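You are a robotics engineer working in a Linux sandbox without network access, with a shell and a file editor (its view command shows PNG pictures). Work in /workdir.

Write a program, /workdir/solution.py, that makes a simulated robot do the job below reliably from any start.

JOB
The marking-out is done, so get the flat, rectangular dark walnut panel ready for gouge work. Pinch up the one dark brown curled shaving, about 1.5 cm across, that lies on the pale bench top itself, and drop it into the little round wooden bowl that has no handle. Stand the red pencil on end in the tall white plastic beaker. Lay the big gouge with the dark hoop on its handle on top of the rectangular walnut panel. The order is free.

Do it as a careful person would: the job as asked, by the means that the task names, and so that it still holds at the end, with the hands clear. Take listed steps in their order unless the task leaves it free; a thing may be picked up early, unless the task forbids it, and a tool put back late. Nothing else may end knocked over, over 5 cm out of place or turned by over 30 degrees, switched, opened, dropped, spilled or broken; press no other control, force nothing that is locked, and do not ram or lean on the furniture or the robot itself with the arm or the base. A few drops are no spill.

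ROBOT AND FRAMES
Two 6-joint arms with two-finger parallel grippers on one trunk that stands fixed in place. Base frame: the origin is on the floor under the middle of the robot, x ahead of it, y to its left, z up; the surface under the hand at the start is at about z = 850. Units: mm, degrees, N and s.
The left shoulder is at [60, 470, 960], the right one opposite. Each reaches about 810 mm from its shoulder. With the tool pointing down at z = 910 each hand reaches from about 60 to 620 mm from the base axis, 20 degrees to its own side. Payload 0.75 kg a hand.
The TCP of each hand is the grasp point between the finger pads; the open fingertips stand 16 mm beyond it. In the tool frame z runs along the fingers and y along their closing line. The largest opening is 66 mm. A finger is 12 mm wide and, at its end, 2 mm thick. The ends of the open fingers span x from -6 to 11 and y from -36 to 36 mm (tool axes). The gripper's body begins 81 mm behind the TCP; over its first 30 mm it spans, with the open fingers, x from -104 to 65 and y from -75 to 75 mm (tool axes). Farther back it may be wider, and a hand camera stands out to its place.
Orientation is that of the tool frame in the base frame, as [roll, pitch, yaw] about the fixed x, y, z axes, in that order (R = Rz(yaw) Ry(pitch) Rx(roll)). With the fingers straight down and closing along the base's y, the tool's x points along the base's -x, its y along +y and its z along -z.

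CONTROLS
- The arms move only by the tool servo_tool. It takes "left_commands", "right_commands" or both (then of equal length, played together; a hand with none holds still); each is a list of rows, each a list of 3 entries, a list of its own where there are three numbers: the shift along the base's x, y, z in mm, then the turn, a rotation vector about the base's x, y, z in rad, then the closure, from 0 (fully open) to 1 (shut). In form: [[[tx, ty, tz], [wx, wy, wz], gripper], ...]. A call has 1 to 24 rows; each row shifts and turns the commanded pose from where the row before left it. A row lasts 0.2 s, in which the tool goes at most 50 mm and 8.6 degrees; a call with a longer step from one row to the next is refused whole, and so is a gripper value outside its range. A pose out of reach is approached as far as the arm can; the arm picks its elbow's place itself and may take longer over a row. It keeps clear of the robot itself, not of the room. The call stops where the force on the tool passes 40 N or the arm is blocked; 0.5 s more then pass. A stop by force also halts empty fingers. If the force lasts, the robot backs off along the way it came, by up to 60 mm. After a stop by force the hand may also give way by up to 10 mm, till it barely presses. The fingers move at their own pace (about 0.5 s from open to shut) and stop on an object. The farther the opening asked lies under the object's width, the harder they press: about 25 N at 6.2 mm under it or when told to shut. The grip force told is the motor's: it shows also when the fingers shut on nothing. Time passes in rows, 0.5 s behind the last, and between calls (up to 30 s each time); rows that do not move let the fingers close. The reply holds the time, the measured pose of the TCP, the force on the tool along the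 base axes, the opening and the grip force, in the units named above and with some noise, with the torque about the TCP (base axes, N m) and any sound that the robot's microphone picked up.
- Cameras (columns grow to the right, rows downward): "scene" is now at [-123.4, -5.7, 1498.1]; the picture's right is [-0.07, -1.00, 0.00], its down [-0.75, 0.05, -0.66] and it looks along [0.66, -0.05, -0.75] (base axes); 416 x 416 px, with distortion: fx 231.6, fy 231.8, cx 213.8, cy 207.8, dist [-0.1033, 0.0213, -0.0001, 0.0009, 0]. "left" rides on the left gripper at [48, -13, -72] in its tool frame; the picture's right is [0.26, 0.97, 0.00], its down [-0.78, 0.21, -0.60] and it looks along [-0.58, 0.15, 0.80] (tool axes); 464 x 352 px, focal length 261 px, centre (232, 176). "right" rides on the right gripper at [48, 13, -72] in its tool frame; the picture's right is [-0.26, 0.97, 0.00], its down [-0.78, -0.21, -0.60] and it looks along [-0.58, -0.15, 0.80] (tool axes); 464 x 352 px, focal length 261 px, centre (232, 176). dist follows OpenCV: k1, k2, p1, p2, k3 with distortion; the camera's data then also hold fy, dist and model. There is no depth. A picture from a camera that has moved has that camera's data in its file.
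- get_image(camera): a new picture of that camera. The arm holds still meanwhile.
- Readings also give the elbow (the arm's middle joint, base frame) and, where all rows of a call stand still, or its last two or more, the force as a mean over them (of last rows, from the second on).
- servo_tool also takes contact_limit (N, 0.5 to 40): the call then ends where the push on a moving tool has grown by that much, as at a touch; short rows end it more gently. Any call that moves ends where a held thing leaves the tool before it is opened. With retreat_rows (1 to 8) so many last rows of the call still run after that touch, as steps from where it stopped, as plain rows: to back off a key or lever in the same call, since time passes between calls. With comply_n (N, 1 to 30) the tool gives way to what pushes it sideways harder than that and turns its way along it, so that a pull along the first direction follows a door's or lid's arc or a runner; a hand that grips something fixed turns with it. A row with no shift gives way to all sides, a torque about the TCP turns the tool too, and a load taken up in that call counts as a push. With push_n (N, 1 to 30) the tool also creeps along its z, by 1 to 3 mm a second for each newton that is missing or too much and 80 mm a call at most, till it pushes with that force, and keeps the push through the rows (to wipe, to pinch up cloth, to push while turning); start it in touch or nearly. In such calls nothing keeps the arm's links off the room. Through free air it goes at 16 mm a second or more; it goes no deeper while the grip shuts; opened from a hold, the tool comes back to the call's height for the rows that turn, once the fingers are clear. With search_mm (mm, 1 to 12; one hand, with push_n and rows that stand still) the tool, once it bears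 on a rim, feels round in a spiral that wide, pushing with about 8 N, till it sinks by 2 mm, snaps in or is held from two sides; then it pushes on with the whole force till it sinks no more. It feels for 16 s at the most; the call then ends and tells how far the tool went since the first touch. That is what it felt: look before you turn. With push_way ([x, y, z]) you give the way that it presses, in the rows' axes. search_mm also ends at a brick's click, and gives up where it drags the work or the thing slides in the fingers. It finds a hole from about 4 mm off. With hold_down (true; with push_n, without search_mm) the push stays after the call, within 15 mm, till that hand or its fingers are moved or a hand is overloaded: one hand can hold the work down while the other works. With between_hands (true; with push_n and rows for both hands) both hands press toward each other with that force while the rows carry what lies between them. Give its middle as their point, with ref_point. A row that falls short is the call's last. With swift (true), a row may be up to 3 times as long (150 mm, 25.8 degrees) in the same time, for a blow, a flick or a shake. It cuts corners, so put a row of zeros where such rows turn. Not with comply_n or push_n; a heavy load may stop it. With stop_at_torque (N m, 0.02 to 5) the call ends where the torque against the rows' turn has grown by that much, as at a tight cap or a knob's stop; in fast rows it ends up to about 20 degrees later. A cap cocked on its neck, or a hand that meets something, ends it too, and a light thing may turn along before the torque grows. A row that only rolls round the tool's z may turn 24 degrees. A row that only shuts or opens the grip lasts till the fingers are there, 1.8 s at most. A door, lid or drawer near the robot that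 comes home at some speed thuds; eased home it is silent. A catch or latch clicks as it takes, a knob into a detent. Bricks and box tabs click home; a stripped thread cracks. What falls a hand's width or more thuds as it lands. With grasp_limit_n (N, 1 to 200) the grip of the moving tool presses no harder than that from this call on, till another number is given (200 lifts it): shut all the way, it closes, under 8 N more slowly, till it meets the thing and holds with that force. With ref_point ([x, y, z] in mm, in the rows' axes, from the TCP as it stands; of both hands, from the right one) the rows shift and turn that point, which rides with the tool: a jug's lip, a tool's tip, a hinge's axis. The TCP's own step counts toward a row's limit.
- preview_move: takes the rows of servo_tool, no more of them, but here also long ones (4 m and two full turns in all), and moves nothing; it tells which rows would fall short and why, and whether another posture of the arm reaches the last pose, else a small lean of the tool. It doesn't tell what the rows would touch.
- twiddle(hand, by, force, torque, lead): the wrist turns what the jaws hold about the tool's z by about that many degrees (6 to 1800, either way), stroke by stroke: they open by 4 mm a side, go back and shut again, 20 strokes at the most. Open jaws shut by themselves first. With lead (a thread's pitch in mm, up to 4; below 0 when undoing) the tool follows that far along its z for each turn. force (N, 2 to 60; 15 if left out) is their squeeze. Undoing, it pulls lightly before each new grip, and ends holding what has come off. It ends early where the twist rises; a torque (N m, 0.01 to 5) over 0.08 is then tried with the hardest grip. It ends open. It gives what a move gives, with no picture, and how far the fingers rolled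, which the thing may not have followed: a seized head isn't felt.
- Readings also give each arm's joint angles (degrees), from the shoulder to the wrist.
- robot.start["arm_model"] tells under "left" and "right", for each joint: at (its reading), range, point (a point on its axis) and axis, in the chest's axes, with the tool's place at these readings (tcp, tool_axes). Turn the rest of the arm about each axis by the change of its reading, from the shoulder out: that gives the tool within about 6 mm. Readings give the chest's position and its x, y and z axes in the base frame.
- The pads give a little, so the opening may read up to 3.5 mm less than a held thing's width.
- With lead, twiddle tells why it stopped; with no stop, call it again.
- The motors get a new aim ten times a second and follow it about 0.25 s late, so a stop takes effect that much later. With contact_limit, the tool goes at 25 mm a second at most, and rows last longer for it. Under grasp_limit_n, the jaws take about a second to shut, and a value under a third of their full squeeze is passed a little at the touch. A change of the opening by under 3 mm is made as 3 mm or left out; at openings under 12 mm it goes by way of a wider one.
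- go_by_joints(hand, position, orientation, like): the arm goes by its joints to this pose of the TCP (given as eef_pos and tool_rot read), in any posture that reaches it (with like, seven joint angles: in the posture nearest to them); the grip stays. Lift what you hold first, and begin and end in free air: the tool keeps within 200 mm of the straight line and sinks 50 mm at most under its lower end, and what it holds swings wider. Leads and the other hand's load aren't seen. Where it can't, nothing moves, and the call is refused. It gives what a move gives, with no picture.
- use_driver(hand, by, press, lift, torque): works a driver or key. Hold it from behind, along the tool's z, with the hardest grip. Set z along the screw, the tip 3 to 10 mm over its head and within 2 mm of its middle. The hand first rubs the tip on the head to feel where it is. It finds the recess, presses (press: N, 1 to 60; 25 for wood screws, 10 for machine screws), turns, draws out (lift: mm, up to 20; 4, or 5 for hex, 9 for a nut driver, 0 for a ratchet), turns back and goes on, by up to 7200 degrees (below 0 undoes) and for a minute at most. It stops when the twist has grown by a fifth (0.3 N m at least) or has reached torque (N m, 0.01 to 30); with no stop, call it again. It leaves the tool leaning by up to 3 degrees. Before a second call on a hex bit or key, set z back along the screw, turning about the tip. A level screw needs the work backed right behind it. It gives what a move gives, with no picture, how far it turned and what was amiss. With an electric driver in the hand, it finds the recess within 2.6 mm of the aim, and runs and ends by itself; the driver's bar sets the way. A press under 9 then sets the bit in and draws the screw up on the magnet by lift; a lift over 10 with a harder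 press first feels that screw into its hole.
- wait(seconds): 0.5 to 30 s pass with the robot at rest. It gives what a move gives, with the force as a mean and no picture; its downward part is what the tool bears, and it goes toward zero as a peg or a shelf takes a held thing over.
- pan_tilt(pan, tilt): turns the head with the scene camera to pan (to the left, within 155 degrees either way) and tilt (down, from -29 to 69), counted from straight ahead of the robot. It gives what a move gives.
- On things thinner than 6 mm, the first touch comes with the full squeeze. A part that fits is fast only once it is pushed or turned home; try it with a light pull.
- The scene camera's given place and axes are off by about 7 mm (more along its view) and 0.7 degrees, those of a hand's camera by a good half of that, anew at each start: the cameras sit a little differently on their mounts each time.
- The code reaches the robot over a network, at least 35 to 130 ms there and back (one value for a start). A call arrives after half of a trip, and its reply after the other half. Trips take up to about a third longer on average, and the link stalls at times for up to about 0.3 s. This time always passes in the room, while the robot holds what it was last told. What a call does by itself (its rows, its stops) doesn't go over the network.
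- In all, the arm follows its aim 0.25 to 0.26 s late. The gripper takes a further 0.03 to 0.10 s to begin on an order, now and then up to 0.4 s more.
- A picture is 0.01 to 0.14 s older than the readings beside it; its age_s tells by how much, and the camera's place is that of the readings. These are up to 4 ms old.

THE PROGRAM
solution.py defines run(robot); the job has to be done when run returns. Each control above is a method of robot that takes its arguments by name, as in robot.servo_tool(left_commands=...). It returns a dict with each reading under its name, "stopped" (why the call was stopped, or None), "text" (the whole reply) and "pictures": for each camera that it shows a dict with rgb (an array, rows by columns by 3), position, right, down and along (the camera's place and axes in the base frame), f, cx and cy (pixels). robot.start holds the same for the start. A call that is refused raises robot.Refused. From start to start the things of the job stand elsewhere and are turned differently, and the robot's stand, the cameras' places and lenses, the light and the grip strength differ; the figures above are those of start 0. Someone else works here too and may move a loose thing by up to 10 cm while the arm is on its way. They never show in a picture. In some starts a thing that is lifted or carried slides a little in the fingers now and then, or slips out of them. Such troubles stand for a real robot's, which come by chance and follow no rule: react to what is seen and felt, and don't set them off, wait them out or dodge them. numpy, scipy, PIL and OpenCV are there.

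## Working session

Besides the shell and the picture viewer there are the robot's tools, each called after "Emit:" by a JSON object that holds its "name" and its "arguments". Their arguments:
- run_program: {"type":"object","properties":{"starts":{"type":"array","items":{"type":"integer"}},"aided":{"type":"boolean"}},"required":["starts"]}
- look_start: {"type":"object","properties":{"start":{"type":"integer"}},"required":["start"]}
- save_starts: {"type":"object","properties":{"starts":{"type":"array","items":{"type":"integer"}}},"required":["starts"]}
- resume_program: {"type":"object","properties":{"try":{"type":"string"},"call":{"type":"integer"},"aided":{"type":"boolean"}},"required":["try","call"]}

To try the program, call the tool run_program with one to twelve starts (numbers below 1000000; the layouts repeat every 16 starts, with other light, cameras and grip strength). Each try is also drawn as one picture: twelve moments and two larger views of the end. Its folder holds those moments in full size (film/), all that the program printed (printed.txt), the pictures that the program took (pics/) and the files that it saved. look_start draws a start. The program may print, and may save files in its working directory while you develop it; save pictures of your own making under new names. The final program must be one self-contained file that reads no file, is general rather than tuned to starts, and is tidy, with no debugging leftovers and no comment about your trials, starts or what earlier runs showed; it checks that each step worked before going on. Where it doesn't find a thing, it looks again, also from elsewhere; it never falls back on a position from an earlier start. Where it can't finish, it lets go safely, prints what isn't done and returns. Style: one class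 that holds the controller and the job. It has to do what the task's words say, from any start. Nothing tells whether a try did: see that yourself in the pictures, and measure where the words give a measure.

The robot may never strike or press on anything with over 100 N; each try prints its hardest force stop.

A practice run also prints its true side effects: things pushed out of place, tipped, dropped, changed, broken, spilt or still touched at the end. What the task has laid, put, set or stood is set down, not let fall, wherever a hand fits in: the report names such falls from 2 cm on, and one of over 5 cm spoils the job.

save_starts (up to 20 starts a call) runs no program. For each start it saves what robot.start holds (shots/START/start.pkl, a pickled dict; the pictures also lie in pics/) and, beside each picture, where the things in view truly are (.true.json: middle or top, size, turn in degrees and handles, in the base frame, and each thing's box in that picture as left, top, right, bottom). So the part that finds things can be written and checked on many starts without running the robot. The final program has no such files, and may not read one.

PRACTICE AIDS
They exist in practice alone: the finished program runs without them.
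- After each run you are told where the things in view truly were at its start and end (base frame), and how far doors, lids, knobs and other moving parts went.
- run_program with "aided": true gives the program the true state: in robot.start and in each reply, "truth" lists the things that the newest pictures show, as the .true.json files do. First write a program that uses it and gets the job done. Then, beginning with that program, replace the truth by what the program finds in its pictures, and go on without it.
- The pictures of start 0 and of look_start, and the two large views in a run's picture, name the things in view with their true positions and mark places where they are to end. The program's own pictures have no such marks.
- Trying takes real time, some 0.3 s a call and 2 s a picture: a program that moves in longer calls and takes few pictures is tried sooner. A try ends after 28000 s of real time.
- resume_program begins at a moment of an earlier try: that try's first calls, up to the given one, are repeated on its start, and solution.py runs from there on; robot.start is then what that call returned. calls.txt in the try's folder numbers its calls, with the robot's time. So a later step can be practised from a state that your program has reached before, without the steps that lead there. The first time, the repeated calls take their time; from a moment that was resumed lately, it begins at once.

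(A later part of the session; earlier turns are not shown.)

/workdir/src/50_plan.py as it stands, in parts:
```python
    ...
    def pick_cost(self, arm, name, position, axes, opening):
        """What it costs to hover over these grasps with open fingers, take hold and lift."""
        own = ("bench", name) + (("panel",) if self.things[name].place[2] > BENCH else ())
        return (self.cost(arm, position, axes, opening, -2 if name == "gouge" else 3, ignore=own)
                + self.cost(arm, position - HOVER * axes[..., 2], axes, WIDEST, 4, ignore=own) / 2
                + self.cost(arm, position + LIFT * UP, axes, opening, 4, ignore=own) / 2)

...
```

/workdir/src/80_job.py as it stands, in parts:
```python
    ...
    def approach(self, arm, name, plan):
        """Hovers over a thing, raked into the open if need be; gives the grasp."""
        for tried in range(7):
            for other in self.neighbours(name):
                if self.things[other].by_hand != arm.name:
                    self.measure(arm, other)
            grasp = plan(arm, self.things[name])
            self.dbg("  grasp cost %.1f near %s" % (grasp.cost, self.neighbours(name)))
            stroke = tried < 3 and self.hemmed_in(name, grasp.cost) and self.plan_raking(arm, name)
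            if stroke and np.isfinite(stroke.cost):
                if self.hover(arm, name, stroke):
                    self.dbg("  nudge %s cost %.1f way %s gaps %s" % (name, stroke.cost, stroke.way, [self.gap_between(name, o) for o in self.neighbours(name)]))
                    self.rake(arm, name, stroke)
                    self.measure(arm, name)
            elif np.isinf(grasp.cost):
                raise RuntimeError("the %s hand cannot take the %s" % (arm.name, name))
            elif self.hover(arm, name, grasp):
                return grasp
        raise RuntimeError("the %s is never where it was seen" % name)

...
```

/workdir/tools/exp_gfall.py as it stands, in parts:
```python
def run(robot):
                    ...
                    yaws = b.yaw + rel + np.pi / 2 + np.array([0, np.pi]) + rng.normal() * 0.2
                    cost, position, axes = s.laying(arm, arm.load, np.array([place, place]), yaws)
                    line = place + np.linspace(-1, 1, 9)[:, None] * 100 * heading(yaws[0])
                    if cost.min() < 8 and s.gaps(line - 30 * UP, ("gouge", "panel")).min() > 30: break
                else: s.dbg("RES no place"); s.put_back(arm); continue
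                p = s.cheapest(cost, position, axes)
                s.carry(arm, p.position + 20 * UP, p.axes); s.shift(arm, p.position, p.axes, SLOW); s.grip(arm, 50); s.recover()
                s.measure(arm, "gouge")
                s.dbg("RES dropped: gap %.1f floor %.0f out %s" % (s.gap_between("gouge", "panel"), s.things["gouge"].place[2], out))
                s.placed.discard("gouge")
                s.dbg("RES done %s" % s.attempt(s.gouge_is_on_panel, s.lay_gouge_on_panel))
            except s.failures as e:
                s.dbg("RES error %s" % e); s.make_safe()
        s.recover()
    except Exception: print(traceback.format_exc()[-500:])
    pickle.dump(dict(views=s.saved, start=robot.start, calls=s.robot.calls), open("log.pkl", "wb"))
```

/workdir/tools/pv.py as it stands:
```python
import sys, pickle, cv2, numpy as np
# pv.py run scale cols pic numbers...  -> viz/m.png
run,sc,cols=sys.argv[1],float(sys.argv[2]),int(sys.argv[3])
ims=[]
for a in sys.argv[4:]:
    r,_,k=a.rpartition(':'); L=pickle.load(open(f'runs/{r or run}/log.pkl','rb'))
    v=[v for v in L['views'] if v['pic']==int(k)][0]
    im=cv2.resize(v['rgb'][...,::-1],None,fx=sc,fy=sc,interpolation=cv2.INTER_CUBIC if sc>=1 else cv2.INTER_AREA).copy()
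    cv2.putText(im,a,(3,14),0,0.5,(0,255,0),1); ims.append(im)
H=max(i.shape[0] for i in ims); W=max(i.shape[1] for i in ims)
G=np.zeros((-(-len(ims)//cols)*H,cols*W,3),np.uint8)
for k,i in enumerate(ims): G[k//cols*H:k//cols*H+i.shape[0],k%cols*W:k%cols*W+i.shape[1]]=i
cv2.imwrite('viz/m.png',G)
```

Emit:
{"name": "run_program", "arguments": {"starts": [214,1,9,11,14,4]}}

```text
start 214: the program ran to its end; ended at 621 s after 360 calls; force stops 0; side effects: none; picture: runs/038_start214/film.png
truly, at the start (base frame, mm): small wooden bowl middle [548.0, 301.0, 864.0], turned -74.0 degrees; pencil middle [264.0, -25.0, 854.0], turned 84.0 degrees; white plastic beaker middle [439.0, -146.0, 933.0], turned 153.0 degrees; hooped carving gouge middle [569.0, 65.0, 863.0], turned 98.0 degrees; walnut panel middle [422.0, 97.0, 861.0], turned 66.0 degrees
truly, at the end (base frame, mm): curled shaving middle [450.0, 237.0, 853.0], turned 173.0 degrees; small wooden bowl middle [548.0, 301.0, 864.0], turned -74.0 degrees; pencil middle [264.0, -25.0, 854.0], turned 84.0 degrees; white plastic beaker middle [439.0, -146.0, 933.0], turned 153.0 degrees; hooped carving gouge middle [411.0, 93.0, 886.0], turned -113.0 degrees; walnut panel middle [419.0, 101.0, 861.0], turned 66.0 degrees
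truly, parts that move: sliding clamp jaw slides from -88 (shut) to 85 (open) mm: -0.5 at the start, -0.5 to -0.5 on the way, -0.5 at the end; clamp release lever turns from 0 (shut) to 18 (open) degrees: -0 at the start, -0 to -0 on the way, -0 at the end; clamp trigger turns from 0 (shut) to 18 (open) degrees: -0 at the start, -0 to -0 on the way, -0 at the end

start 1: the program ran to its end; ended at 590 s after 316 calls; force stops 0; side effects: none; picture: runs/038_start1/film.png
truly, at the start (base frame, mm): small wooden bowl middle [537.0, 245.0, 864.0], turned 83.0 degrees; pencil middle [274.0, -10.0, 854.0], turned 67.0 degrees; white plastic beaker middle [413.0, -287.0, 933.0], turned 175.0 degrees; hooped carving gouge middle [545.0, -45.0, 863.0], turned 88.0 degrees; walnut panel middle [421.0, -11.0, 861.0], turned -100.0 degrees
truly, at the end (base frame, mm): small wooden bowl middle [537.0, 245.0, 864.0], turned 83.0 degrees; pencil middle [274.0, -10.0, 854.0], turned 67.0 degrees; white plastic beaker middle [413.0, -287.0, 933.0], turned 175.0 degrees; hooped carving gouge middle [419.0, 1.0, 885.0], turned 79.0 degrees; walnut panel middle [420.0, -10.0, 861.0], turned -101.0 degrees
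truly, parts that move: sliding clamp jaw slides from -88 (shut) to 85 (open) mm: -0.5 at the start, -0.5 to -0.5 on the way, -0.5 at the end; vice handle turns from 0 (shut) to 6300 (open) degrees: 3734 at the start, 3734 to 3734 on the way, 3734 at the end; vice jaw slides from 0 (shut) to 70 (open) mm: 41.5 at the start, 41.5 to 41.5 on the way, 41.5 at the end; clamp release lever turns from 0 (shut) to 18 (open) degrees: -0 at the start, -0 to -0 on the way, -0 at the end; clamp trigger turns from 0 (shut) to 18 (open) degrees: -0 at the start, -0 to -0 on the way, -0 at the end

start 9: the program ran to its end; ended at 883 s after 437 calls; force stops 1, the hardest at 43 N; side effects: none; picture: runs/038_start9/film.png
truly, at the start (base frame, mm): small wooden bowl middle [512.0, 346.0, 864.0], turned 52.0 degrees; pencil middle [278.0, -82.0, 854.0], turned -113.0 degrees; white plastic beaker middle [434.0, -345.0, 933.0], turned -113.0 degrees; hooped carving gouge middle [532.0, -95.0, 863.0], turned -89.0 degrees; walnut panel middle [420.0, 2.0, 861.0], turned 91.0 degrees; one-hand bar clamp middle [631.0, -315.0, 789.0], turned 10.0 degrees
truly, at the end (base frame, mm): small wooden bowl middle [512.0, 346.0, 864.0], turned 52.0 degrees; pencil middle [278.0, -82.0, 854.0], turned -113.0 degrees; white plastic beaker middle [434.0, -345.0, 933.0], turned -113.0 degrees; hooped carving gouge middle [430.0, 15.0, 886.0], turned 78.0 degrees; walnut panel middle [422.0, 9.0, 861.0], turned 90.0 degrees
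truly, parts that move: sliding clamp jaw slides from -88 (shut) to 85 (open) mm: -0.5 at the start, -0.5 to -0.5 on the way, -0.5 at the end; vice handle turns from 0 (shut) to 6300 (open) degrees: 3734 at the start, 3734 to 3734 on the way, 3734 at the end; vice jaw slides from 0 (shut) to 70 (open) mm: 41.5 at the start, 41.5 to 41.5 on the way, 41.5 at the end; clamp release lever turns from 0 (shut) to 18 (open) degrees: -0 at the start, -0 to -0 on the way, -0 at the end; clamp trigger turns from 0 (shut) to 18 (open) degrees: -0 at the start, -0 to -0 on the way, -0 at the end
A step failed: stopped in row 1 (right hand): the force on the tool passed its limit at 43 N (the readings are from after the stop); the commanded pose is now the measured one

start 11: the program ran to its end; ended at 631 s after 385 calls; force stops 0; side effects: none; picture: runs/038_start11/film.png
truly, at the start (base frame, mm): small wooden bowl middle [563.0, 345.0, 864.0], turned 2.0 degrees; pencil middle [329.0, 7.0, 854.0], turned 101.0 degrees; white plastic beaker middle [347.0, -194.0, 933.0], turned 149.0 degrees; hooped carving gouge middle [605.0, 112.0, 863.0], turned 104.0 degrees; walnut panel middle [448.0, 85.0, 861.0], turned -82.0 degrees
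truly, at the end (base frame, mm): curled shaving middle [489.0, 317.0, 853.0], turned 104.0 degrees; small wooden bowl middle [563.0, 345.0, 864.0], turned 2.0 degrees; pencil middle [329.0, 7.0, 854.0], turned 101.0 degrees; white plastic beaker middle [347.0, -194.0, 933.0], turned 149.0 degrees; hooped carving gouge middle [445.0, 84.0, 885.0], turned 99.0 degrees; walnut panel middle [443.0, 85.0, 861.0], turned -83.0 degrees
truly, parts that move: sliding clamp jaw slides from -88 (shut) to 85 (open) mm: -0.5 at the start, -0.5 to -0.5 on the way, -0.5 at the end; clamp trigger turns from 0 (shut) to 18 (open) degrees: -0 at the start, -0 to -0 on the way, -0 at the end; clamp release lever turns from 0 (shut) to 18 (open) degrees: -0 at the start, -0 to -0 on the way, -0 at the end

start 14: the program ran to its end; ended at 420 s after 220 calls; force stops 0; side effects: none; picture: runs/038_start14/film.png
truly, at the start (base frame, mm): small wooden bowl middle [486.0, 190.0, 864.0], turned 27.0 degrees; pencil middle [315.0, -198.0, 854.0], turned -85.0 degrees; white plastic beaker middle [404.0, -268.0, 933.0], turned 20.0 degrees; hooped carving gouge middle [549.0, -89.0, 863.0], turned -105.0 degrees; walnut panel middle [417.0, -1.0, 861.0], turned -88.0 degrees; drill plug middle [650.0, 370.0, 905.0], turned 0.0 degrees; one-hand bar clamp middle [631.0, -315.0, 789.0], turned 10.0 degrees
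truly, at the end (base frame, mm): small wooden bowl middle [486.0, 190.0, 864.0], turned 27.0 degrees; pencil middle [315.0, -198.0, 854.0], turned -85.0 degrees; white plastic beaker middle [404.0, -268.0, 933.0], turned 20.0 degrees; hooped carving gouge middle [415.0, -22.0, 886.0], turned -70.0 degrees; walnut panel middle [417.0, -1.0, 861.0], turned -88.0 degrees
truly, parts that move: sliding clamp jaw slides from -88 (shut) to 85 (open) mm: -0.5 at the start, -0.5 to -0.5 on the way, -0.5 at the end; vice handle turns from 0 (shut) to 6300 (open) degrees: 3734 at the start, 3734 to 3734 on the way, 3734 at the end; vice jaw slides from 0 (shut) to 70 (open) mm: 41.5 at the start, 41.5 to 41.5 on the way, 41.5 at the end; clamp release lever turns from 0 (shut) to 18 (open) degrees: -0 at the start, -0 to -0 on the way, -0 at the end; clamp trigger turns from 0 (shut) to 18 (open) degrees: -0 at the start, -0 to -0 on the way, -0 at the end

start 4: the program ran to its end; ended at 732 s after 401 calls; force stops 0; side effects: none; picture: runs/038_start4/film.png
truly, at the start (base frame, mm): small wooden bowl middle [548.0, 317.0, 864.0], turned 45.0 degrees; pencil middle [347.0, -69.0, 854.0], turned 3.0 degrees; white plastic beaker middle [495.0, -273.0, 933.0], turned 151.0 degrees; hooped carving gouge middle [553.0, 107.0, 863.0], turned 86.0 degrees; walnut panel middle [367.0, 134.0, 861.0], turned -1.0 degrees
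truly, at the end (base frame, mm): curled shaving middle [466.0, 225.0, 853.0], turned -141.0 degrees; small wooden bowl middle [548.0, 317.0, 864.0], turned 45.0 degrees; pencil middle [347.0, -69.0, 854.0], turned 3.0 degrees; white plastic beaker middle [495.0, -273.0, 933.0], turned 151.0 degrees; hooped carving gouge middle [368.0, 138.0, 885.0], turned 180.0 degrees; walnut panel middle [367.0, 139.0, 861.0], turned -2.0 degrees
truly, parts that move: sliding clamp jaw slides from -88 (shut) to 85 (open) mm: -0.5 at the start, -0.5 to -0.5 on the way, -0.5 at the end; clamp trigger turns from 0 (shut) to 18 (open) degrees: -0 at the start, -0 to -0 on the way, -0 at the end
A step failed: stopped in row 12 (left hand): the held thing left the tool; the commanded pose is now the measured one
```

```bash
cd /workdir; for d in runs/038_*; do echo "--- $d"; grep -h 'RES\|nudge\|grasp cost\|gripped\|PRINT' $d/log.txt | sed 's/^\[\([0-9]*\) p\([0-9]*\) t[0-9]*\] */\1,p\2 /; s/ force .*off/ off/; s/ F \[.*//' | cut -c1-95 | tr '\n' ';' | sed 's/grasp cost/c/g; s/gripped gouge width/w/g; s/RES dropped/\nDROP/g'; echo; done
```

```text
--- runs/038_start1
17,p7 c 1.4 near [];30,p9 w 27.9 off [-0.9 -0.   0.9];47,p11 
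DROP: gap 105.3 floor 850 out [ 1.  -0.2  0. ];64,p18 c 10.2 near [];81,p20 w 26.2 off [ 2.3 -2.2 -0.4];109,p23 RES done True;113,p25 c 0.1 near ['panel'];129,p27 w 27.3 off [-0.9  0.2  1.8];145,p29 
DROP: gap 89.7 floor 850 out [ 1.  -0.2  0. ];150,p32 c 4.1 near [];170,p34 w 27.9 off [0.  1.1 1.6];198,p37 RES done True;202,p39 c 0.3 near ['panel'];217,p41 w 26.0 off [-0.1 -0.4  0.4];219,p41 RES error stopped in row 10 (right hand): the held thing left the tool; the commanded p;234,p44 c 0.1 near ['panel'];252,p46 w 27.3 off [ 0.9 -0.3 -0.6];269,p48 
DROP: gap -16.8 floor 865 out [ 1.  -0.2  0. ];274,p51 c 0.1 near ['panel'];290,p53 w 27.3 off [-2.   0.3 -0.3];309,p56 RES done True;
--- runs/038_start11
16,p7 c 2.7 near [];37,p9 w 28.1 off [ 1.  -1.4  0.5];55,p12 
DROP: gap -27.3 floor 872 out [1.  0.1 0. ];60,p15 c inf near ['panel'];66,p17 nudge gouge cost 47.6 way [0.9 0.5 0. ] gaps [(-14.19)];84,p19 c 0.8 near ['panel'];101,p21 w 27.9 off [0.1 0.4 5.5];126,p24 RES done True;130,p26 c 0.1 near ['panel'];144,p28 w 27.7 off [-1.4  1.5  0.2];160,p30 
DROP: gap -33.4 floor 872 out [1.  0.1 0. ];165,p33 c 0.4 near ['panel'];180,p35 w 27.6 off [-1.7 -2.1  0.2];201,p38 RES done True;205,p40 c 0.1 near ['panel'];219,p42 w 27.6 off [-0.3 -0.2  0.3];237,p45 
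DROP: gap -39.9 floor 872 out [1.  0.1 0. ];242,p48 c 0.3 near ['panel'];247,p50 c 0.2 near ['panel'];262,p52 w 27.6 off [-1.9 -0.1  0.2];283,p55 RES done True;287,p57 c 0.1 near ['panel'];301,p59 w 27.6 off [-1.   0.2  0.5];317,p61 
DROP: gap 0.7 floor 850 out [1.  0.1 0. ];322,p64 c inf near ['panel'];328,p66 nudge gouge cost 19.2 way [0.9 0.4 0. ] gaps [(2.64)];344,p67 c 2.7 near ['panel'];357,p69 w 28.1 off [0.  1.2 0.6];378,p72 RES done True;
--- runs/038_start14
17,p7 c 1.4 near [];36,p9 w 28.2 off [-0.3 -1.3 -0.4];38,p9 RES error stopped in row 8 (right hand): the held thing left the tool; the commanded pose;51,p12 c 3.4 near ['panel'];68,p14 w 27.7 off [ 0.1 -0.3 -0.5];84,p16 
DROP: gap 64.4 floor 850 out [1. 0. 0.];100,p23 c 4.0 near [];108,p26 c 5.7 near [];126,p28 w 27.8 off [-0.5  0.  -0.2];151,p31 RES done True;155,p33 c 0.3 near ['panel'];173,p35 w 27.5 off [-2.6  2.   6.4];174,p35 RES error stopped in row 8 (left hand): the held thing left the tool; the commanded pos;187,p38 c 0.6 near ['panel'];206,p40 w 27.8 off [ 0.6 -0.4  9. ];207,p40 RES error stopped in row 10 (right hand): the held thing left the tool; the commanded p;
--- runs/038_start214
16,p7 c 2.2 near ['panel'];37,p9 w 28.1 off [-0.3  1.8  1.3];53,p11 
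DROP: gap 1.8 floor 850 out [ 0.9 -0.4  0. ];58,p14 c 4.1 near ['panel'];76,p16 w 27.7 off [-0.1  1.6  6. ];96,p19 RES done True;100,p21 c 0.0 near ['panel'];114,p23 w 27.3 off [0.6 0.5 0.3];134,p25 
DROP: gap -22.2 floor 872 out [ 0.9 -0.4  0. ];139,p28 c 0.1 near ['panel'];155,p30 w 27.7 off [-0.1  0.4 -0.1];176,p33 RES done True;180,p35 c 0.0 near ['panel'];196,p37 w 25.7 off [-1.7  0.1  0.3];212,p39 
DROP: gap -5.4 floor 850 out [ 0.9 -0.4  0. ];217,p42 c 4.6 near ['panel'];222,p44 nudge gouge cost 20.9 way [ 1.  -0.3  0. ] gaps [(-10.34)];238,p45 c 2.9 near ['panel'];255,p47 w 28.1 off [ 1.8 -2.   0.1];277,p50 RES done True;281,p52 c 0.0 near ['panel'];295,p54 w 25.7 off [-0.7 -0.1  0.3];311,p56 
DROP: gap -40.2 floor 872 out [ 0.9 -0.4  0. ];316,p59 c 0.1 near ['panel'];332,p61 w 27.7 off [-0.4 -1.   0.2];354,p64 RES done True;
--- runs/038_start4
16,p7 c 1.9 near [];32,p9 w 28.1 off [-1.4 -2.1  1. ];48,p11 
DROP: gap -16.8 floor 867 out [ 1. -0.  0.];53,p14 c 3.3 near ['panel'];69,p16 w 23.8 off [ 1.1  0.3 -0.6];92,p19 RES done True;96,p21 c 0.0 near ['panel'];110,p23 w 25.7 off [ 0.2  0.7 -0.4];128,p25 
DROP: gap 7.9 floor 850 out [ 1. -0.  0.];133,p28 c 2.3 near ['panel'];148,p30 w 27.3 off [0.1 0.7 0.8];171,p33 RES done True;175,p35 c 0.0 near ['panel'];191,p37 w 25.4 off [-0.6 -0.2 -0.6];208,p39 
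DROP: gap -23.7 floor 868 out [ 1. -0.  0.];213,p42 c 0.3 near ['panel'];220,p45 c 0.3 near ['panel'];235,p47 w 26.5 off [-0.2 -0.1 -1. ];261,p50 RES done True;265,p52 c 0.0 near ['panel'];281,p54 w 26.7 off [-0.6  1.8 -0.8];298,p56 
DROP: gap 3.6 floor 850 out [ 1.  -0.1  0. ];303,p59 c 7.7 near ['panel'];308,p61 nudge gouge cost 6.6 way [ 1.  -0.1  0. ] gaps [(0.87)];327,p62 c 0.9 near ['panel'];341,p64 w 27.5 off [ 0.4  0.8 -0.4];PRINT A step failed: stopped in row 12 (left hand): the held thing left the tool; the commanded;356,p68 c 1.1 near ['panel'];372,p70 w 27.8 off [-1.  -0.9 -0.4];395,p73 RES done True;
--- runs/038_start9
17,p7 c 2.2 near [];34,p9 w 28.0 off [-0.1 -1.1  0.7];61,p13 
DROP: gap 149.7 floor 850 out [ 0. -1.  0.];69,p17 c 4.1 near ['beaker'];89,p19 w 28.2 off [-1.8  0.3 -0.2];113,p22 RES done True;117,p24 c 0.2 near ['panel'];132,p26 w 27.4 off [-1.2  0.3  1.7];156,p29 
DROP: gap -21.6 floor 872 out [ 0. -1.  0.];163,p33 c 0.5 near ['panel'];176,p35 w 27.4 off [0.8 0.6 1.7];202,p38 RES done True;206,p40 c 0.2 near ['panel'];219,p42 w 27.4 off [ 0.2 -0.3  1.6];242,p44 
DROP: gap -0.9 floor 850 out [ 0. -1.  0.];247,p47 c 5.5 near ['panel'];251,p49 nudge gouge cost 4.4 way [ 0. -1.  0.] gaps [(2.21)];267,p50 c 0.6 near ['panel'];283,p52 w 27.7 off [ 1.1 -1.4  0.8];312,p55 RES done True;316,p57 c 0.2 near ['panel'];331,p59 w 27.4 off [-0.5  0.1  1.1];353,p61 
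DROP: gap 1.9 floor 850 out [-0. -1.  0.];358,p64 c 3.3 near ['panel'];PRINT A step failed: stopped in row 1 (right hand): the force on the tool passed its limit at 4;385,p70 c 2.9 near ['panel'];402,p72 w 27.5 off [ 0.3 -3.   0.5];430,p75 RES done True;
```

```bash
cd /workdir; grep -v 'shift miss\|  step \|  head' runs/038_start11/log.txt | cut -c1-150 | sed -n '12,34p'; echo; grep -v '  head' runs/038_start9/log.txt | cut -c1-330 | awk '/^\[358/{f=1} f' | head -22; python tools/pv.py 038_start11 1 3 12 14 15 17 18 19
```

```text
[36 p9 t72]   eased 0.1 F [-16.4, 8.5, 4.0] xy [ 1.6 -1.4]
[37 p9 t73]   gripped gouge width 28.1 force 21.2 off [ 1.  -1.4  0.5] F [-16.6, 9.0, 2.8]
[50 p10 t96]   NEW PLACE gouge
[53 p11 t107]   hand gouge (fit=(0.59), place=([514.1,  86.4, 872. ]), yaw=(1.57), seen=(0.74))
[55 p12 t110]   hand gouge (fit=(0.74), place=([513.1,  87.4, 872. ]), yaw=(1.59), seen=(0.93))
[55 p12 t110] RES dropped: gap -27.3 floor 872 out [1.  0.1 0. ]
[55 p12 t110] == lay_gouge_on_panel 0
[57 p13 t113]   hand panel (fit=(0.72), place=([443.,  79., 850.]), yaw=(1.61), seen=(0.90))
[59 p14 t116]   hand gouge (fit=(0.67), place=([517.1,  83.4, 850. ]), yaw=(1.57), seen=(0.96))
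[60 p15 t116]   grasp cost inf near ['panel']
[66 p17 t137]   hand gouge (fit=(0.50), place=([511.1,  93.4, 866.9]), yaw=(1.58), seen=(0.63))
[66 p17 t137]   nudge gouge cost 47.6 way [0.9 0.5 0. ] gaps [(-14.19)]
[76 p17 t150]   eased 2.9 F [-3.8, 3.6, -6.9] xy [-2.  -0.2]
[82 p18 t162]   hand gouge (fit=(0.71), place=([512. ,  81.4, 866.9]), yaw=(1.52), seen=(0.99))
[84 p19 t165]   hand gouge (fit=(0.73), place=([513. ,  83.4, 866.9]), yaw=(1.52), seen=(0.98))
[84 p19 t165]   grasp cost 0.8 near ['panel']
[87 p21 t169]   hand gouge (fit=(0.69), place=([513. ,  91.4, 866.9]), yaw=(1.51), seen=(0.80))
[100 p21 t184]   eased -0.1 F [-7.3, 5.2, 1.7] xy [ 0.9 -0.3]
[101 p21 t185]   gripped gouge width 27.9 force 21.2 off [0.1 0.4 5.5] F [-8.1, 6.3, 0.4]
[119 p22 t204]   eased -0.1 F [-2.7, 4.3, 1.0] xy [2.2 1.4]
[122 p22 t209] == lay_gouge_on_panel 1
[124 p23 t211]   hand panel (fit=(0.41), place=([445.,  80., 850.]), yaw=(1.68), seen=(0.90))
[126 p24 t213]   hand gouge (fit=(0.69), place=([445.,  76., 872.]), yaw=(1.64), seen=(0.85))

[358 p64 t735]   grasp cost 3.3 near ['panel']
[361 p66 t741]   hand gouge (fit=(0.56), place=([ 423.9, -121.6,  850. ]), yaw=(6.13), seen=(0.74))
[363 p66 t747]   shift miss [-1.9  0.8 -3.2]
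[364 p66 t750]   shift miss [ -3.3  -1.5 -12.7]
[365 p66 t751]   shift miss [-2.5 -1.1 -0.9]
[366 p66 t753]   shift miss [ -3.   -2.7 -12.4]
[367 p66 t754]   shift miss [-2.8 -1.8 -0.5]
[368 p66 t757]   shift miss [ -3.5  -3.5 -12.2]
   STOP {'left_eef_pos': [280.9, 500.5, 1156.9], 'left_wrist_force': [0.7, 0.5, -0.6], 'left_width': 65.9, 'left_finger_force': 0.2, 'right_eef_pos': [393.6, -114.7, 886.5], 'right_wrist_force': [0.5, -0.2, 1.4], 'right_width': 39.8, 'right_finger_force': 0.1, 'chest position': [-0.0, 0.0, 960.1]}
PRINT A step failed: stopped in row 1 (right hand): the force on the tool passed its limit at 43 N (the readings are from after the stop); the commanded pose is now the measured one
[371 p66 t761]   shift miss [ 9.9  1.1 18.8]
[379 p67 t776] == lay_gouge_on_panel 1
[382 p68 t788]   hand panel (fit=(0.78), place=([422.,  11., 850.]), yaw=(1.55), seen=(0.88))
[384 p69 t792]   hand gouge (fit=(0.82), place=([ 425.9, -120.6,  850. ]), yaw=(6.17), seen=(0.95))
[385 p70 t792]   grasp cost 2.9 near ['panel']
[388 p72 t798]   hand gouge (fit=(0.56), place=([ 424.9, -120.6,  850. ]), yaw=(6.16), seen=(0.73))
[390 p72 t803]   shift miss [-5.3  3.9 -0.4]
[391 p72 t806]   shift miss [-3.6  1.8 -8.4]
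[392 p72 t807]   shift miss [-1.4  0.4  3.6]
[393 p72 t809]   shift miss [-1.5 -3.2 -8. ]
[394 p72 t810]   shift miss [ 2.4 -0.6  4.7]
[395 p72 t812]   shift miss [1.3 0.9 1.2]
```

View /workdir/viz/m.png

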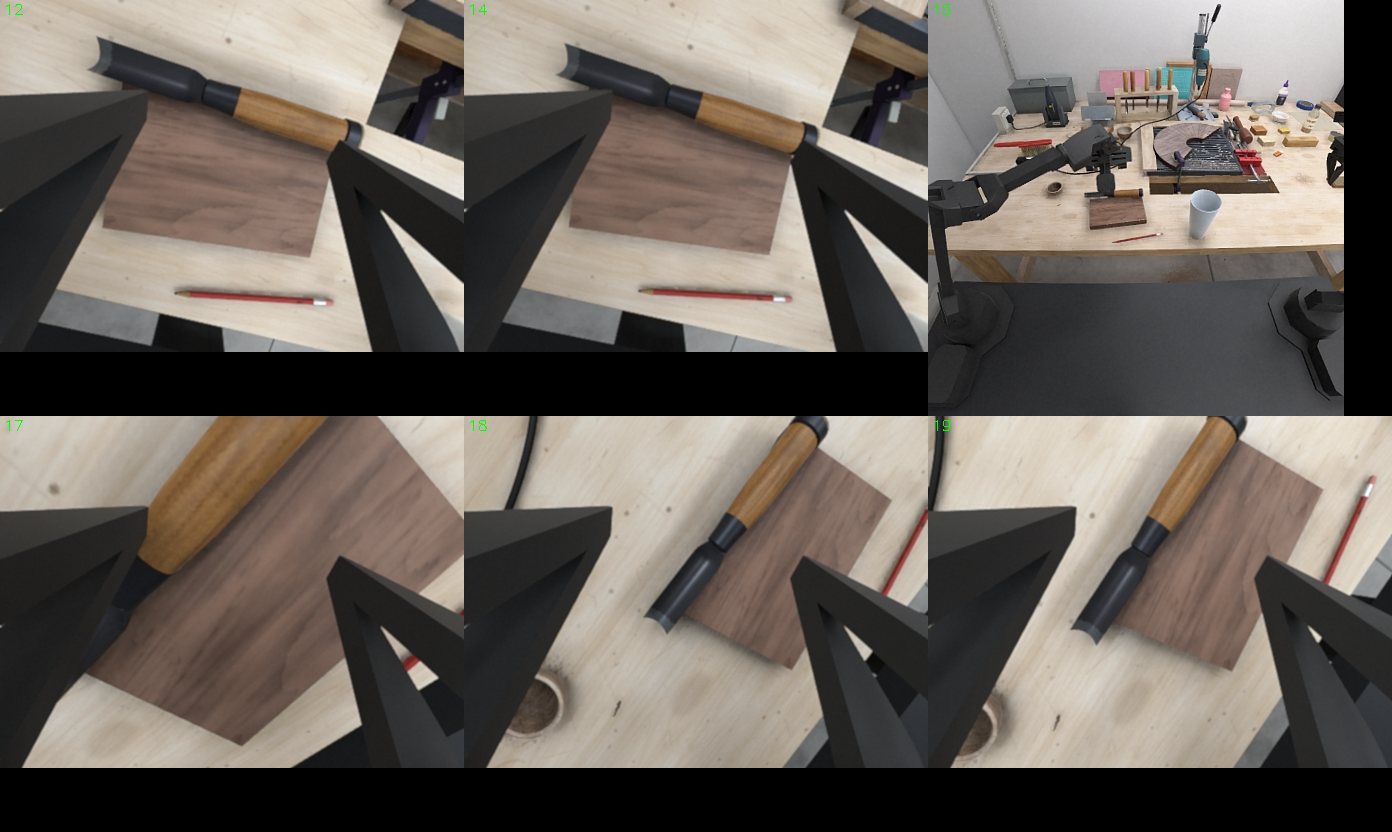

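```bash
cd /workdir; sed -i 's/opening, -2 if name == "gouge" else 3, ignore=own/opening, 3, ignore=own/' src/50_plan.py; python tools/t_plan.py | cut -c1-32 | tr '\n' ' '; tools/build.sh
```

```text
 0 | Gl 0.8 | drop 1.9 | P inf |  1 | Gr 1.4 | drop 1.9 | P inf |  2 | Gl 1.1 | drop 4.3 | P 5.2 a  3 | Gr 4.0 | drop 1.9 | P 3.5 a  4 | Gl 1.9 | drop 1.9 | P 2.2 a  5 | Gl 1.7 | drop 1.9 | P 2.7 a  6 | Gl 2.5 | drop 1.9 | P 4.1 a  7 | Gl 2.4 | drop 3.0 | P 3.5 a  8 | Gl 1.8 | drop 1.9 | P 2.2 a  9 | Gr 3.1 | drop 1.9 | P 6.0 a 10 | Gr 1.5 | drop 1.9 | P 3.3 a 11 | Gl 2.5 | drop 1.9 | P inf | 12 | Gl 2.6 | drop 1.9 | P 8.1 a 13 | Gl 1.1 | drop 1.9 | P 2.2 a 14 | Gr 1.6 | drop 1.9 | P 2.5 a 15 | Gl 3.1 | drop 1.9 | P 6.2 a 1503 solution.py
```

Emit:
{"name": "run_program", "arguments": {"starts": [223,224,225,226,227,228,229,230,231,232,233,234]}}

```text
start 223: the program ran to its end; ended at 497 s after 249 calls; force stops 0; side effects: none; picture: runs/039_start223/film.png
truly, at the start (base frame, mm): curled shaving middle [325.0, 306.0, 853.0], turned -179.0 degrees; small wooden bowl middle [470.0, 285.0, 864.0], turned -97.0 degrees; pencil middle [283.0, -223.0, 854.0], turned -137.0 degrees; white plastic beaker middle [434.0, -177.0, 933.0], turned 19.0 degrees; hooped carving gouge middle [546.0, 13.0, 863.0], turned 113.0 degrees; walnut panel middle [319.0, 39.0, 861.0], turned -70.0 degrees; drill plug middle [650.0, 370.0, 905.0], turned 0.0 degrees; one-hand bar clamp middle [631.0, -315.0, 789.0], turned 10.0 degrees
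truly, at the end (base frame, mm): small wooden bowl middle [400.0, 306.0, 864.0], turned -95.0 degrees; white plastic beaker middle [434.0, -177.0, 933.0], turned 19.0 degrees; hooped carving gouge middle [314.0, 46.0, 886.0], turned 142.0 degrees; walnut panel middle [319.0, 39.0, 861.0], turned -70.0 degrees
truly, parts that move: clamp release lever turns from 0 (shut) to 18 (open) degrees: -0 at the start, -0 to -0 on the way, -0 at the end; sliding clamp jaw slides from -88 (shut) to 85 (open) mm: -0.5 at the start, -0.5 to -0.5 on the way, -0.5 at the end; vice handle turns from 0 (shut) to 6300 (open) degrees: 3734 at the start, 3734 to 3734 on the way, 3734 at the end; vice jaw slides from 0 (shut) to 70 (open) mm: 41.5 at the start, 41.5 to 41.5 on the way, 41.5 at the end; clamp trigger turns from 0 (shut) to 18 (open) degrees: -0 at the start, -0 to -0 on the way, -0 at the end
A step failed: stopped in row 3 (left hand): the held thing left the tool; the commanded pose is now the measured one
All done.
calls 249 pics 54 time 496.9 cpu 57

start 224: the program ran to its end; ended at 382 s after 202 calls; force stops 0; side effects: none; picture: runs/039_start224/film.png
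truly, at the start (base frame, mm): small wooden bowl middle [542.0, 341.0, 864.0], turned -75.0 degrees; pencil middle [285.0, -53.0, 854.0], turned 75.0 degrees; white plastic beaker middle [315.0, -223.0, 933.0], turned -51.0 degrees; hooped carving gouge middle [522.0, 42.0, 863.0], turned -76.0 degrees; walnut panel middle [320.0, 197.0, 861.0], turned -144.0 degrees
truly, at the end (base frame, mm): small wooden bowl middle [542.0, 341.0, 864.0], turned -75.0 degrees; white plastic beaker middle [315.0, -223.0, 933.0], turned -51.0 degrees; hooped carving gouge middle [326.0, 205.0, 886.0], turned 38.0 degrees; walnut panel middle [321.0, 196.0, 861.0], turned -144.0 degrees; drill plug middle [650.0, 470.0, 905.0], turned 0.0 degrees
truly, parts that move: sliding clamp jaw slides from -88 (shut) to 85 (open) mm: -0.5 at the start, -0.5 to -0.5 on the way, -0.5 at the end; vice handle turns from 0 (shut) to 6300 (open) degrees: 3734 at the start, 3734 to 3734 on the way, 3734 at the end; vice jaw slides from 0 (shut) to 70 (open) mm: 41.5 at the start, 41.5 to 41.5 on the way, 41.5 at the end; clamp release lever turns from 0 (shut) to 18 (open) degrees: -0 at the start, -0 to -0 on the way, -0 at the end; clamp trigger turns from 0 (shut) to 18 (open) degrees: -0 at the start, -0 to -0 on the way, -0 at the end
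All done.
calls 202 pics 41 time 382.2 cpu 38

start 225: the program ran to its end; ended at 353 s after 199 calls; force stops 0; side effects: none; picture: runs/039_start225/film.png
truly, at the start (base frame, mm): curled shaving middle [349.0, 277.0, 853.0], turned -27.0 degrees; small wooden bowl middle [537.0, 245.0, 864.0], turned 83.0 degrees; pencil middle [274.0, -10.0, 854.0], turned 67.0 degrees; white plastic beaker middle [413.0, -287.0, 933.0], turned 175.0 degrees; hooped carving gouge middle [545.0, -45.0, 863.0], turned 88.0 degrees; walnut panel middle [421.0, -11.0, 861.0], turned -100.0 degrees; drill plug middle [650.0, 370.0, 905.0], turned 0.0 degrees
truly, at the end (base frame, mm): small wooden bowl middle [537.0, 245.0, 864.0], turned 83.0 degrees; pencil middle [421.0, -269.0, 938.0], turned 70.0 degrees; white plastic beaker middle [413.0, -287.0, 933.0], turned 175.0 degrees; hooped carving gouge middle [426.0, -2.0, 886.0], turned 77.0 degrees; walnut panel middle [421.0, -11.0, 861.0], turned -100.0 degrees
truly, parts that move: sliding clamp jaw slides from -88 (shut) to 85 (open) mm: -0.5 at the start, -0.5 to -0.5 on the way, -0.5 at the end; vice handle turns from 0 (shut) to 6300 (open) degrees: 3734 at the start, 3734 to 3734 on the way, 3734 at the end; vice jaw slides from 0 (shut) to 70 (open) mm: 41.5 at the start, 41.5 to 41.5 on the way, 41.5 at the end; clamp release lever turns from 0 (shut) to 18 (open) degrees: -0 at the start, -0 to -0 on the way, -0 at the end; clamp trigger turns from 0 (shut) to 18 (open) degrees: -0 at the start, -0 to -0 on the way, -0 at the end
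All done.
calls 199 pics 43 time 353.3 cpu 38

start 226: the program ran to its end; ended at 465 s after 251 calls; force stops 0; side effects: none; picture: runs/039_start226/film.png
truly, at the start (base frame, mm): small wooden bowl middle [609.0, 265.0, 864.0], turned 9.0 degrees; pencil middle [326.0, -116.0, 854.0], turned -78.0 degrees; white plastic beaker middle [402.0, -283.0, 933.0], turned -17.0 degrees; hooped carving gouge middle [544.0, 15.0, 863.0], turned -89.0 degrees; walnut panel middle [410.0, 87.0, 861.0], turned 96.0 degrees
truly, at the end (base frame, mm): small wooden bowl middle [609.0, 265.0, 864.0], turned 9.0 degrees; pencil middle [406.0, -260.0, 939.0], turned -101.0 degrees; white plastic beaker middle [402.0, -283.0, 933.0], turned -17.0 degrees; hooped carving gouge middle [404.0, 87.0, 885.0], turned -92.0 degrees; walnut panel middle [408.0, 87.0, 861.0], turned 96.0 degrees
truly, parts that move: clamp release lever turns from 0 (shut) to 18 (open) degrees: -0 at the start, -0 to -0 on the way, -0 at the end; sliding clamp jaw slides from -88 (shut) to 85 (open) mm: -0.5 at the start, -0.5 to -0.5 on the way, -0.5 at the end; vice handle turns from 0 (shut) to 6300 (open) degrees: 3734 at the start, 3734 to 3734 on the way, 3734 at the end; vice jaw slides from 0 (shut) to 70 (open) mm: 41.5 at the start, 41.5 to 41.5 on the way, 41.5 at the end
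A step failed: the pencil is not in the fingers
All done.
calls 251 pics 54 time 464.6 cpu 51

start 227: the program ran to its end; ended at 337 s after 180 calls; force stops 0; side effects: none; picture: runs/039_start227/film.png
truly, at the start (base frame, mm): small wooden bowl middle [507.0, 252.0, 864.0], turned -49.0 degrees; pencil middle [400.0, -76.0, 854.0], turned -154.0 degrees; white plastic beaker middle [404.0, -238.0, 933.0], turned 95.0 degrees; hooped carving gouge middle [570.0, -2.0, 863.0], turned 88.0 degrees; walnut panel middle [321.0, 138.0, 861.0], turned -114.0 degrees
truly, at the end (base frame, mm): small wooden bowl middle [552.0, 328.0, 864.0], turned -42.0 degrees; white plastic beaker middle [404.0, -238.0, 933.0], turned 95.0 degrees; hooped carving gouge middle [307.0, 146.0, 886.0], turned 57.0 degrees; walnut panel middle [321.0, 138.0, 861.0], turned -114.0 degrees
truly, parts that move: sliding clamp jaw slides from -88 (shut) to 85 (open) mm: -0.5 at the start, -0.5 to -0.5 on the way, -0.5 at the end; vice handle turns from 0 (shut) to 6300 (open) degrees: 3734 at the start, 3734 to 3734 on the way, 3734 at the end; vice jaw slides from 0 (shut) to 70 (open) mm: 41.5 at the start, 41.5 to 41.5 on the way, 41.5 at the end; clamp release lever turns from 0 (shut) to 18 (open) degrees: -0 at the start, -0 to -0 on the way, -0 at the end; clamp trigger turns from 0 (shut) to 18 (open) degrees: -0 at the start, -0 to -0 on the way, -0 at the end
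All done.
calls 180 pics 47 time 337.1 cpu 39

start 228: the program ran to its end; ended at 299 s after 160 calls; force stops 0; side effects: none; picture: runs/039_start228/film.png
truly, at the start (base frame, mm): small wooden bowl middle [548.0, 317.0, 864.0], turned 45.0 degrees; pencil middle [347.0, -69.0, 854.0], turned 3.0 degrees; white plastic beaker middle [495.0, -273.0, 933.0], turned 151.0 degrees; hooped carving gouge middle [553.0, 107.0, 863.0], turned 86.0 degrees; walnut panel middle [367.0, 134.0, 861.0], turned -1.0 degrees
truly, at the end (base frame, mm): curled shaving middle [547.0, 314.0, 858.0], turned 169.0 degrees; small wooden bowl middle [548.0, 317.0, 864.0], turned 45.0 degrees; white plastic beaker middle [495.0, -273.0, 933.0], turned 151.0 degrees; hooped carving gouge middle [374.0, 138.0, 886.0], turned -1.0 degrees; walnut panel middle [367.0, 134.0, 861.0], turned -1.0 degrees
truly, parts that move: sliding clamp jaw slides from -88 (shut) to 85 (open) mm: -0.5 at the start, -0.5 to -0.5 on the way, -0.5 at the end; clamp release lever turns from 0 (shut) to 18 (open) degrees: -0 at the start, -0 to -0 on the way, -0 at the end; vice handle turns from 0 (shut) to 6300 (open) degrees: 3734 at the start, 3734 to 3734 on the way, 3734 at the end; vice jaw slides from 0 (shut) to 70 (open) mm: 41.5 at the start, 41.5 to 41.5 on the way, 41.5 at the end; clamp trigger turns from 0 (shut) to 18 (open) degrees: -0 at the start, -0 to -0 on the way, -0 at the end
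All done.
calls 160 pics 35 time 299.0 cpu 30

start 229: the program ran to its end; ended at 327 s after 166 calls; force stops 0; side effects: none; picture: runs/039_start229/film.png
truly, at the start (base frame, mm): small wooden bowl middle [527.0, 409.0, 864.0], turned 173.0 degrees; pencil middle [359.0, -67.0, 854.0], turned -157.0 degrees; white plastic beaker middle [382.0, -195.0, 933.0], turned 25.0 degrees; hooped carving gouge middle [548.0, 48.0, 863.0], turned -90.0 degrees; walnut panel middle [332.0, 128.0, 861.0], turned 155.0 degrees
truly, at the end (base frame, mm): small wooden bowl middle [527.0, 409.0, 864.0], turned 173.0 degrees; white plastic beaker middle [382.0, -195.0, 933.0], turned 25.0 degrees; hooped carving gouge middle [339.0, 129.0, 885.0], turned -25.0 degrees; walnut panel middle [332.0, 128.0, 861.0], turned 155.0 degrees; drill plug middle [650.0, 470.0, 905.0], turned 0.0 degrees
truly, parts that move: sliding clamp jaw slides from -88 (shut) to 85 (open) mm: -0.5 at the start, -0.5 to -0.5 on the way, -0.5 at the end; vice handle turns from 0 (shut) to 6300 (open) degrees: 3734 at the start, 3734 to 3734 on the way, 3734 at the end; vice jaw slides from 0 (shut) to 70 (open) mm: 41.5 at the start, 41.5 to 41.5 on the way, 41.5 at the end; clamp release lever turns from 0 (shut) to 18 (open) degrees: -0 at the start, -0 to -0 on the way, -0 at the end; clamp trigger turns from 0 (shut) to 18 (open) degrees: -0 at the start, -0 to -0 on the way, -0 at the end
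All done.
calls 166 pics 36 time 326.4 cpu 31

start 230: the program ran to its end; ended at 313 s after 160 calls; force stops 0; side effects: none; picture: runs/039_start230/film.png
truly, at the start (base frame, mm): small wooden bowl middle [548.0, 301.0, 864.0], turned -74.0 degrees; pencil middle [264.0, -25.0, 854.0], turned 84.0 degrees; white plastic beaker middle [439.0, -146.0, 933.0], turned 153.0 degrees; hooped carving gouge middle [569.0, 65.0, 863.0], turned 98.0 degrees; walnut panel middle [422.0, 97.0, 861.0], turned 66.0 degrees
truly, at the end (base frame, mm): curled shaving middle [554.0, 294.0, 858.0], turned -22.0 degrees; small wooden bowl middle [548.0, 301.0, 864.0], turned -74.0 degrees; white plastic beaker middle [439.0, -146.0, 933.0], turned 153.0 degrees; hooped carving gouge middle [420.0, 100.0, 886.0], turned 66.0 degrees; walnut panel middle [422.0, 97.0, 861.0], turned 66.0 degrees
truly, parts that move: sliding clamp jaw slides from -88 (shut) to 85 (open) mm: -0.5 at the start, -0.5 to -0.5 on the way, -0.5 at the end; vice handle turns from 0 (shut) to 6300 (open) degrees: 3734 at the start, 3734 to 3734 on the way, 3734 at the end; vice jaw slides from 0 (shut) to 70 (open) mm: 41.5 at the start, 41.5 to 41.5 on the way, 41.5 at the end; clamp release lever turns from 0 (shut) to 18 (open) degrees: -0 at the start, -0 to -0 on the way, -0 at the end; clamp trigger turns from 0 (shut) to 18 (open) degrees: -0 at the start, -0 to -0 on the way, -0 at the end
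All done.
calls 160 pics 34 time 312.6 cpu 28

start 231: the program ran to its end; ended at 294 s after 159 calls; force stops 0; side effects: none; picture: runs/039_start231/film.png
truly, at the start (base frame, mm): small wooden bowl middle [588.0, 324.0, 864.0], turned -31.0 degrees; pencil middle [331.0, 138.0, 854.0], turned -98.0 degrees; white plastic beaker middle [394.0, -136.0, 933.0], turned 20.0 degrees; hooped carving gouge middle [589.0, 133.0, 863.0], turned 75.0 degrees; walnut panel middle [431.0, 105.0, 861.0], turned 88.0 degrees
truly, at the end (base frame, mm): small wooden bowl middle [588.0, 324.0, 864.0], turned -31.0 degrees; white plastic beaker middle [394.0, -136.0, 933.0], turned 20.0 degrees; hooped carving gouge middle [430.0, 101.0, 886.0], turned 88.0 degrees; walnut panel middle [431.0, 105.0, 861.0], turned 88.0 degrees
truly, parts that move: vice handle turns from 0 (shut) to 6300 (open) degrees: 3734 at the start, 3734 to 3734 on the way, 3734 at the end; vice jaw slides from 0 (shut) to 70 (open) mm: 41.5 at the start, 41.5 to 41.5 on the way, 41.5 at the end; clamp release lever turns from 0 (shut) to 18 (open) degrees: -0 at the start, -0 to -0 on the way, -0 at the end; sliding clamp jaw slides from -88 (shut) to 85 (open) mm: -0.5 at the start, -0.5 to -0.5 on the way, -0.5 at the end; clamp trigger turns from 0 (shut) to 18 (open) degrees: -0 at the start, -0 to -0 on the way, -0 at the end
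All done.
calls 159 pics 36 time 293.8 cpu 30

start 232: the program ran to its end; ended at 308 s after 166 calls; force stops 0; side effects: none; picture: runs/039_start232/film.png
truly, at the start (base frame, mm): small wooden bowl middle [520.0, 382.0, 864.0], turned -62.0 degrees; pencil middle [321.0, -97.0, 854.0], turned 171.0 degrees; white plastic beaker middle [431.0, -215.0, 933.0], turned -71.0 degrees; hooped carving gouge middle [557.0, 76.0, 863.0], turned 109.0 degrees; walnut panel middle [401.0, 101.0, 861.0], turned -93.0 degrees
truly, at the end (base frame, mm): curled shaving middle [518.0, 383.0, 858.0], turned 161.0 degrees; small wooden bowl middle [520.0, 382.0, 864.0], turned -62.0 degrees; white plastic beaker middle [418.0, -308.0, 933.0], turned -74.0 degrees; hooped carving gouge middle [401.0, 101.0, 885.0], turned 78.0 degrees; walnut panel middle [401.0, 101.0, 861.0], turned -93.0 degrees; drill plug middle [650.0, 470.0, 905.0], turned 0.0 degrees
truly, parts that move: sliding clamp jaw slides from -88 (shut) to 85 (open) mm: -0.5 at the start, -0.5 to -0.5 on the way, -0.5 at the end; vice handle turns from 0 (shut) to 6300 (open) degrees: 3734 at the start, 3734 to 3734 on the way, 3734 at the end; vice jaw slides from 0 (shut) to 70 (open) mm: 41.5 at the start, 41.5 to 41.5 on the way, 41.5 at the end; clamp release lever turns from 0 (shut) to 18 (open) degrees: -0 at the start, -0 to -0 on the way, -0 at the end; clamp trigger turns from 0 (shut) to 18 (open) degrees: -0 at the start, -0 to -0 on the way, -0 at the end
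All done.
calls 166 pics 41 time 307.7 cpu 35

start 233: the program ran to its end; ended at 374 s after 208 calls; force stops 0; side effects: none; picture: runs/039_start233/film.png
truly, at the start (base frame, mm): curled shaving middle [377.0, 294.0, 853.0], turned 44.0 degrees; small wooden bowl middle [512.0, 346.0, 864.0], turned 52.0 degrees; pencil middle [278.0, -82.0, 854.0], turned -113.0 degrees; white plastic beaker middle [434.0, -345.0, 933.0], turned -113.0 degrees; hooped carving gouge middle [532.0, -95.0, 863.0], turned -89.0 degrees; walnut panel middle [420.0, 2.0, 861.0], turned 91.0 degrees; drill plug middle [650.0, 370.0, 905.0], turned 0.0 degrees; one-hand bar clamp middle [631.0, -315.0, 789.0], turned 10.0 degrees
truly, at the end (base frame, mm): small wooden bowl middle [512.0, 346.0, 864.0], turned 52.0 degrees; white plastic beaker middle [434.0, -345.0, 933.0], turned -113.0 degrees; hooped carving gouge middle [426.0, 4.0, 886.0], turned -89.0 degrees; walnut panel middle [420.0, 2.0, 861.0], turned 91.0 degrees
truly, parts that move: vice handle turns from 0 (shut) to 6300 (open) degrees: 3734 at the start, 3734 to 3734 on the way, 3734 at the end; vice jaw slides from 0 (shut) to 70 (open) mm: 41.5 at the start, 41.5 to 41.5 on the way, 41.5 at the end; sliding clamp jaw slides from -88 (shut) to 85 (open) mm: -0.5 at the start, -0.5 to -0.5 on the way, -0.5 at the end; clamp release lever turns from 0 (shut) to 18 (open) degrees: -0 at the start, -0 to -0 on the way, -0 at the end; clamp trigger turns from 0 (shut) to 18 (open) degrees: -0 at the start, -0 to -0 on the way, -0 at the end
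All done.
calls 208 pics 47 time 373.6 cpu 41

start 234: the program ran to its end; ended at 299 s after 161 calls; force stops 0; side effects: none; picture: runs/039_start234/film.png
truly, at the start (base frame, mm): small wooden bowl middle [467.0, 310.0, 864.0], turned 92.0 degrees; pencil middle [428.0, -53.0, 854.0], turned 26.0 degrees; white plastic beaker middle [392.0, -292.0, 933.0], turned -88.0 degrees; hooped carving gouge middle [543.0, -66.0, 863.0], turned 89.0 degrees; walnut panel middle [337.0, 112.0, 861.0], turned -85.0 degrees; one-hand bar clamp middle [631.0, -315.0, 789.0], turned 10.0 degrees
truly, at the end (base frame, mm): small wooden bowl middle [467.0, 310.0, 864.0], turned 92.0 degrees; white plastic beaker middle [392.0, -292.0, 933.0], turned -88.0 degrees; hooped carving gouge middle [333.0, 125.0, 886.0], turned 96.0 degrees; walnut panel middle [337.0, 112.0, 861.0], turned -85.0 degrees
truly, parts that move: sliding clamp jaw slides from -88 (shut) to 85 (open) mm: -0.5 at the start, -0.5 to -0.5 on the way, -0.5 at the end; vice handle turns from 0 (shut) to 6300 (open) degrees: 3734 at the start, 3734 to 3734 on the way, 3734 at the end; vice jaw slides from 0 (shut) to 70 (open) mm: 41.5 at the start, 41.5 to 41.5 on the way, 41.5 at the end; clamp release lever turns from 0 (shut) to 18 (open) degrees: -0 at the start, -0 to -0 on the way, -0 at the end; clamp trigger turns from 0 (shut) to 18 (open) degrees: -0 at the start, -0 to -0 on the way, -0 at the end
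All done.
calls 161 pics 38 time 298.8 cpu 33
```

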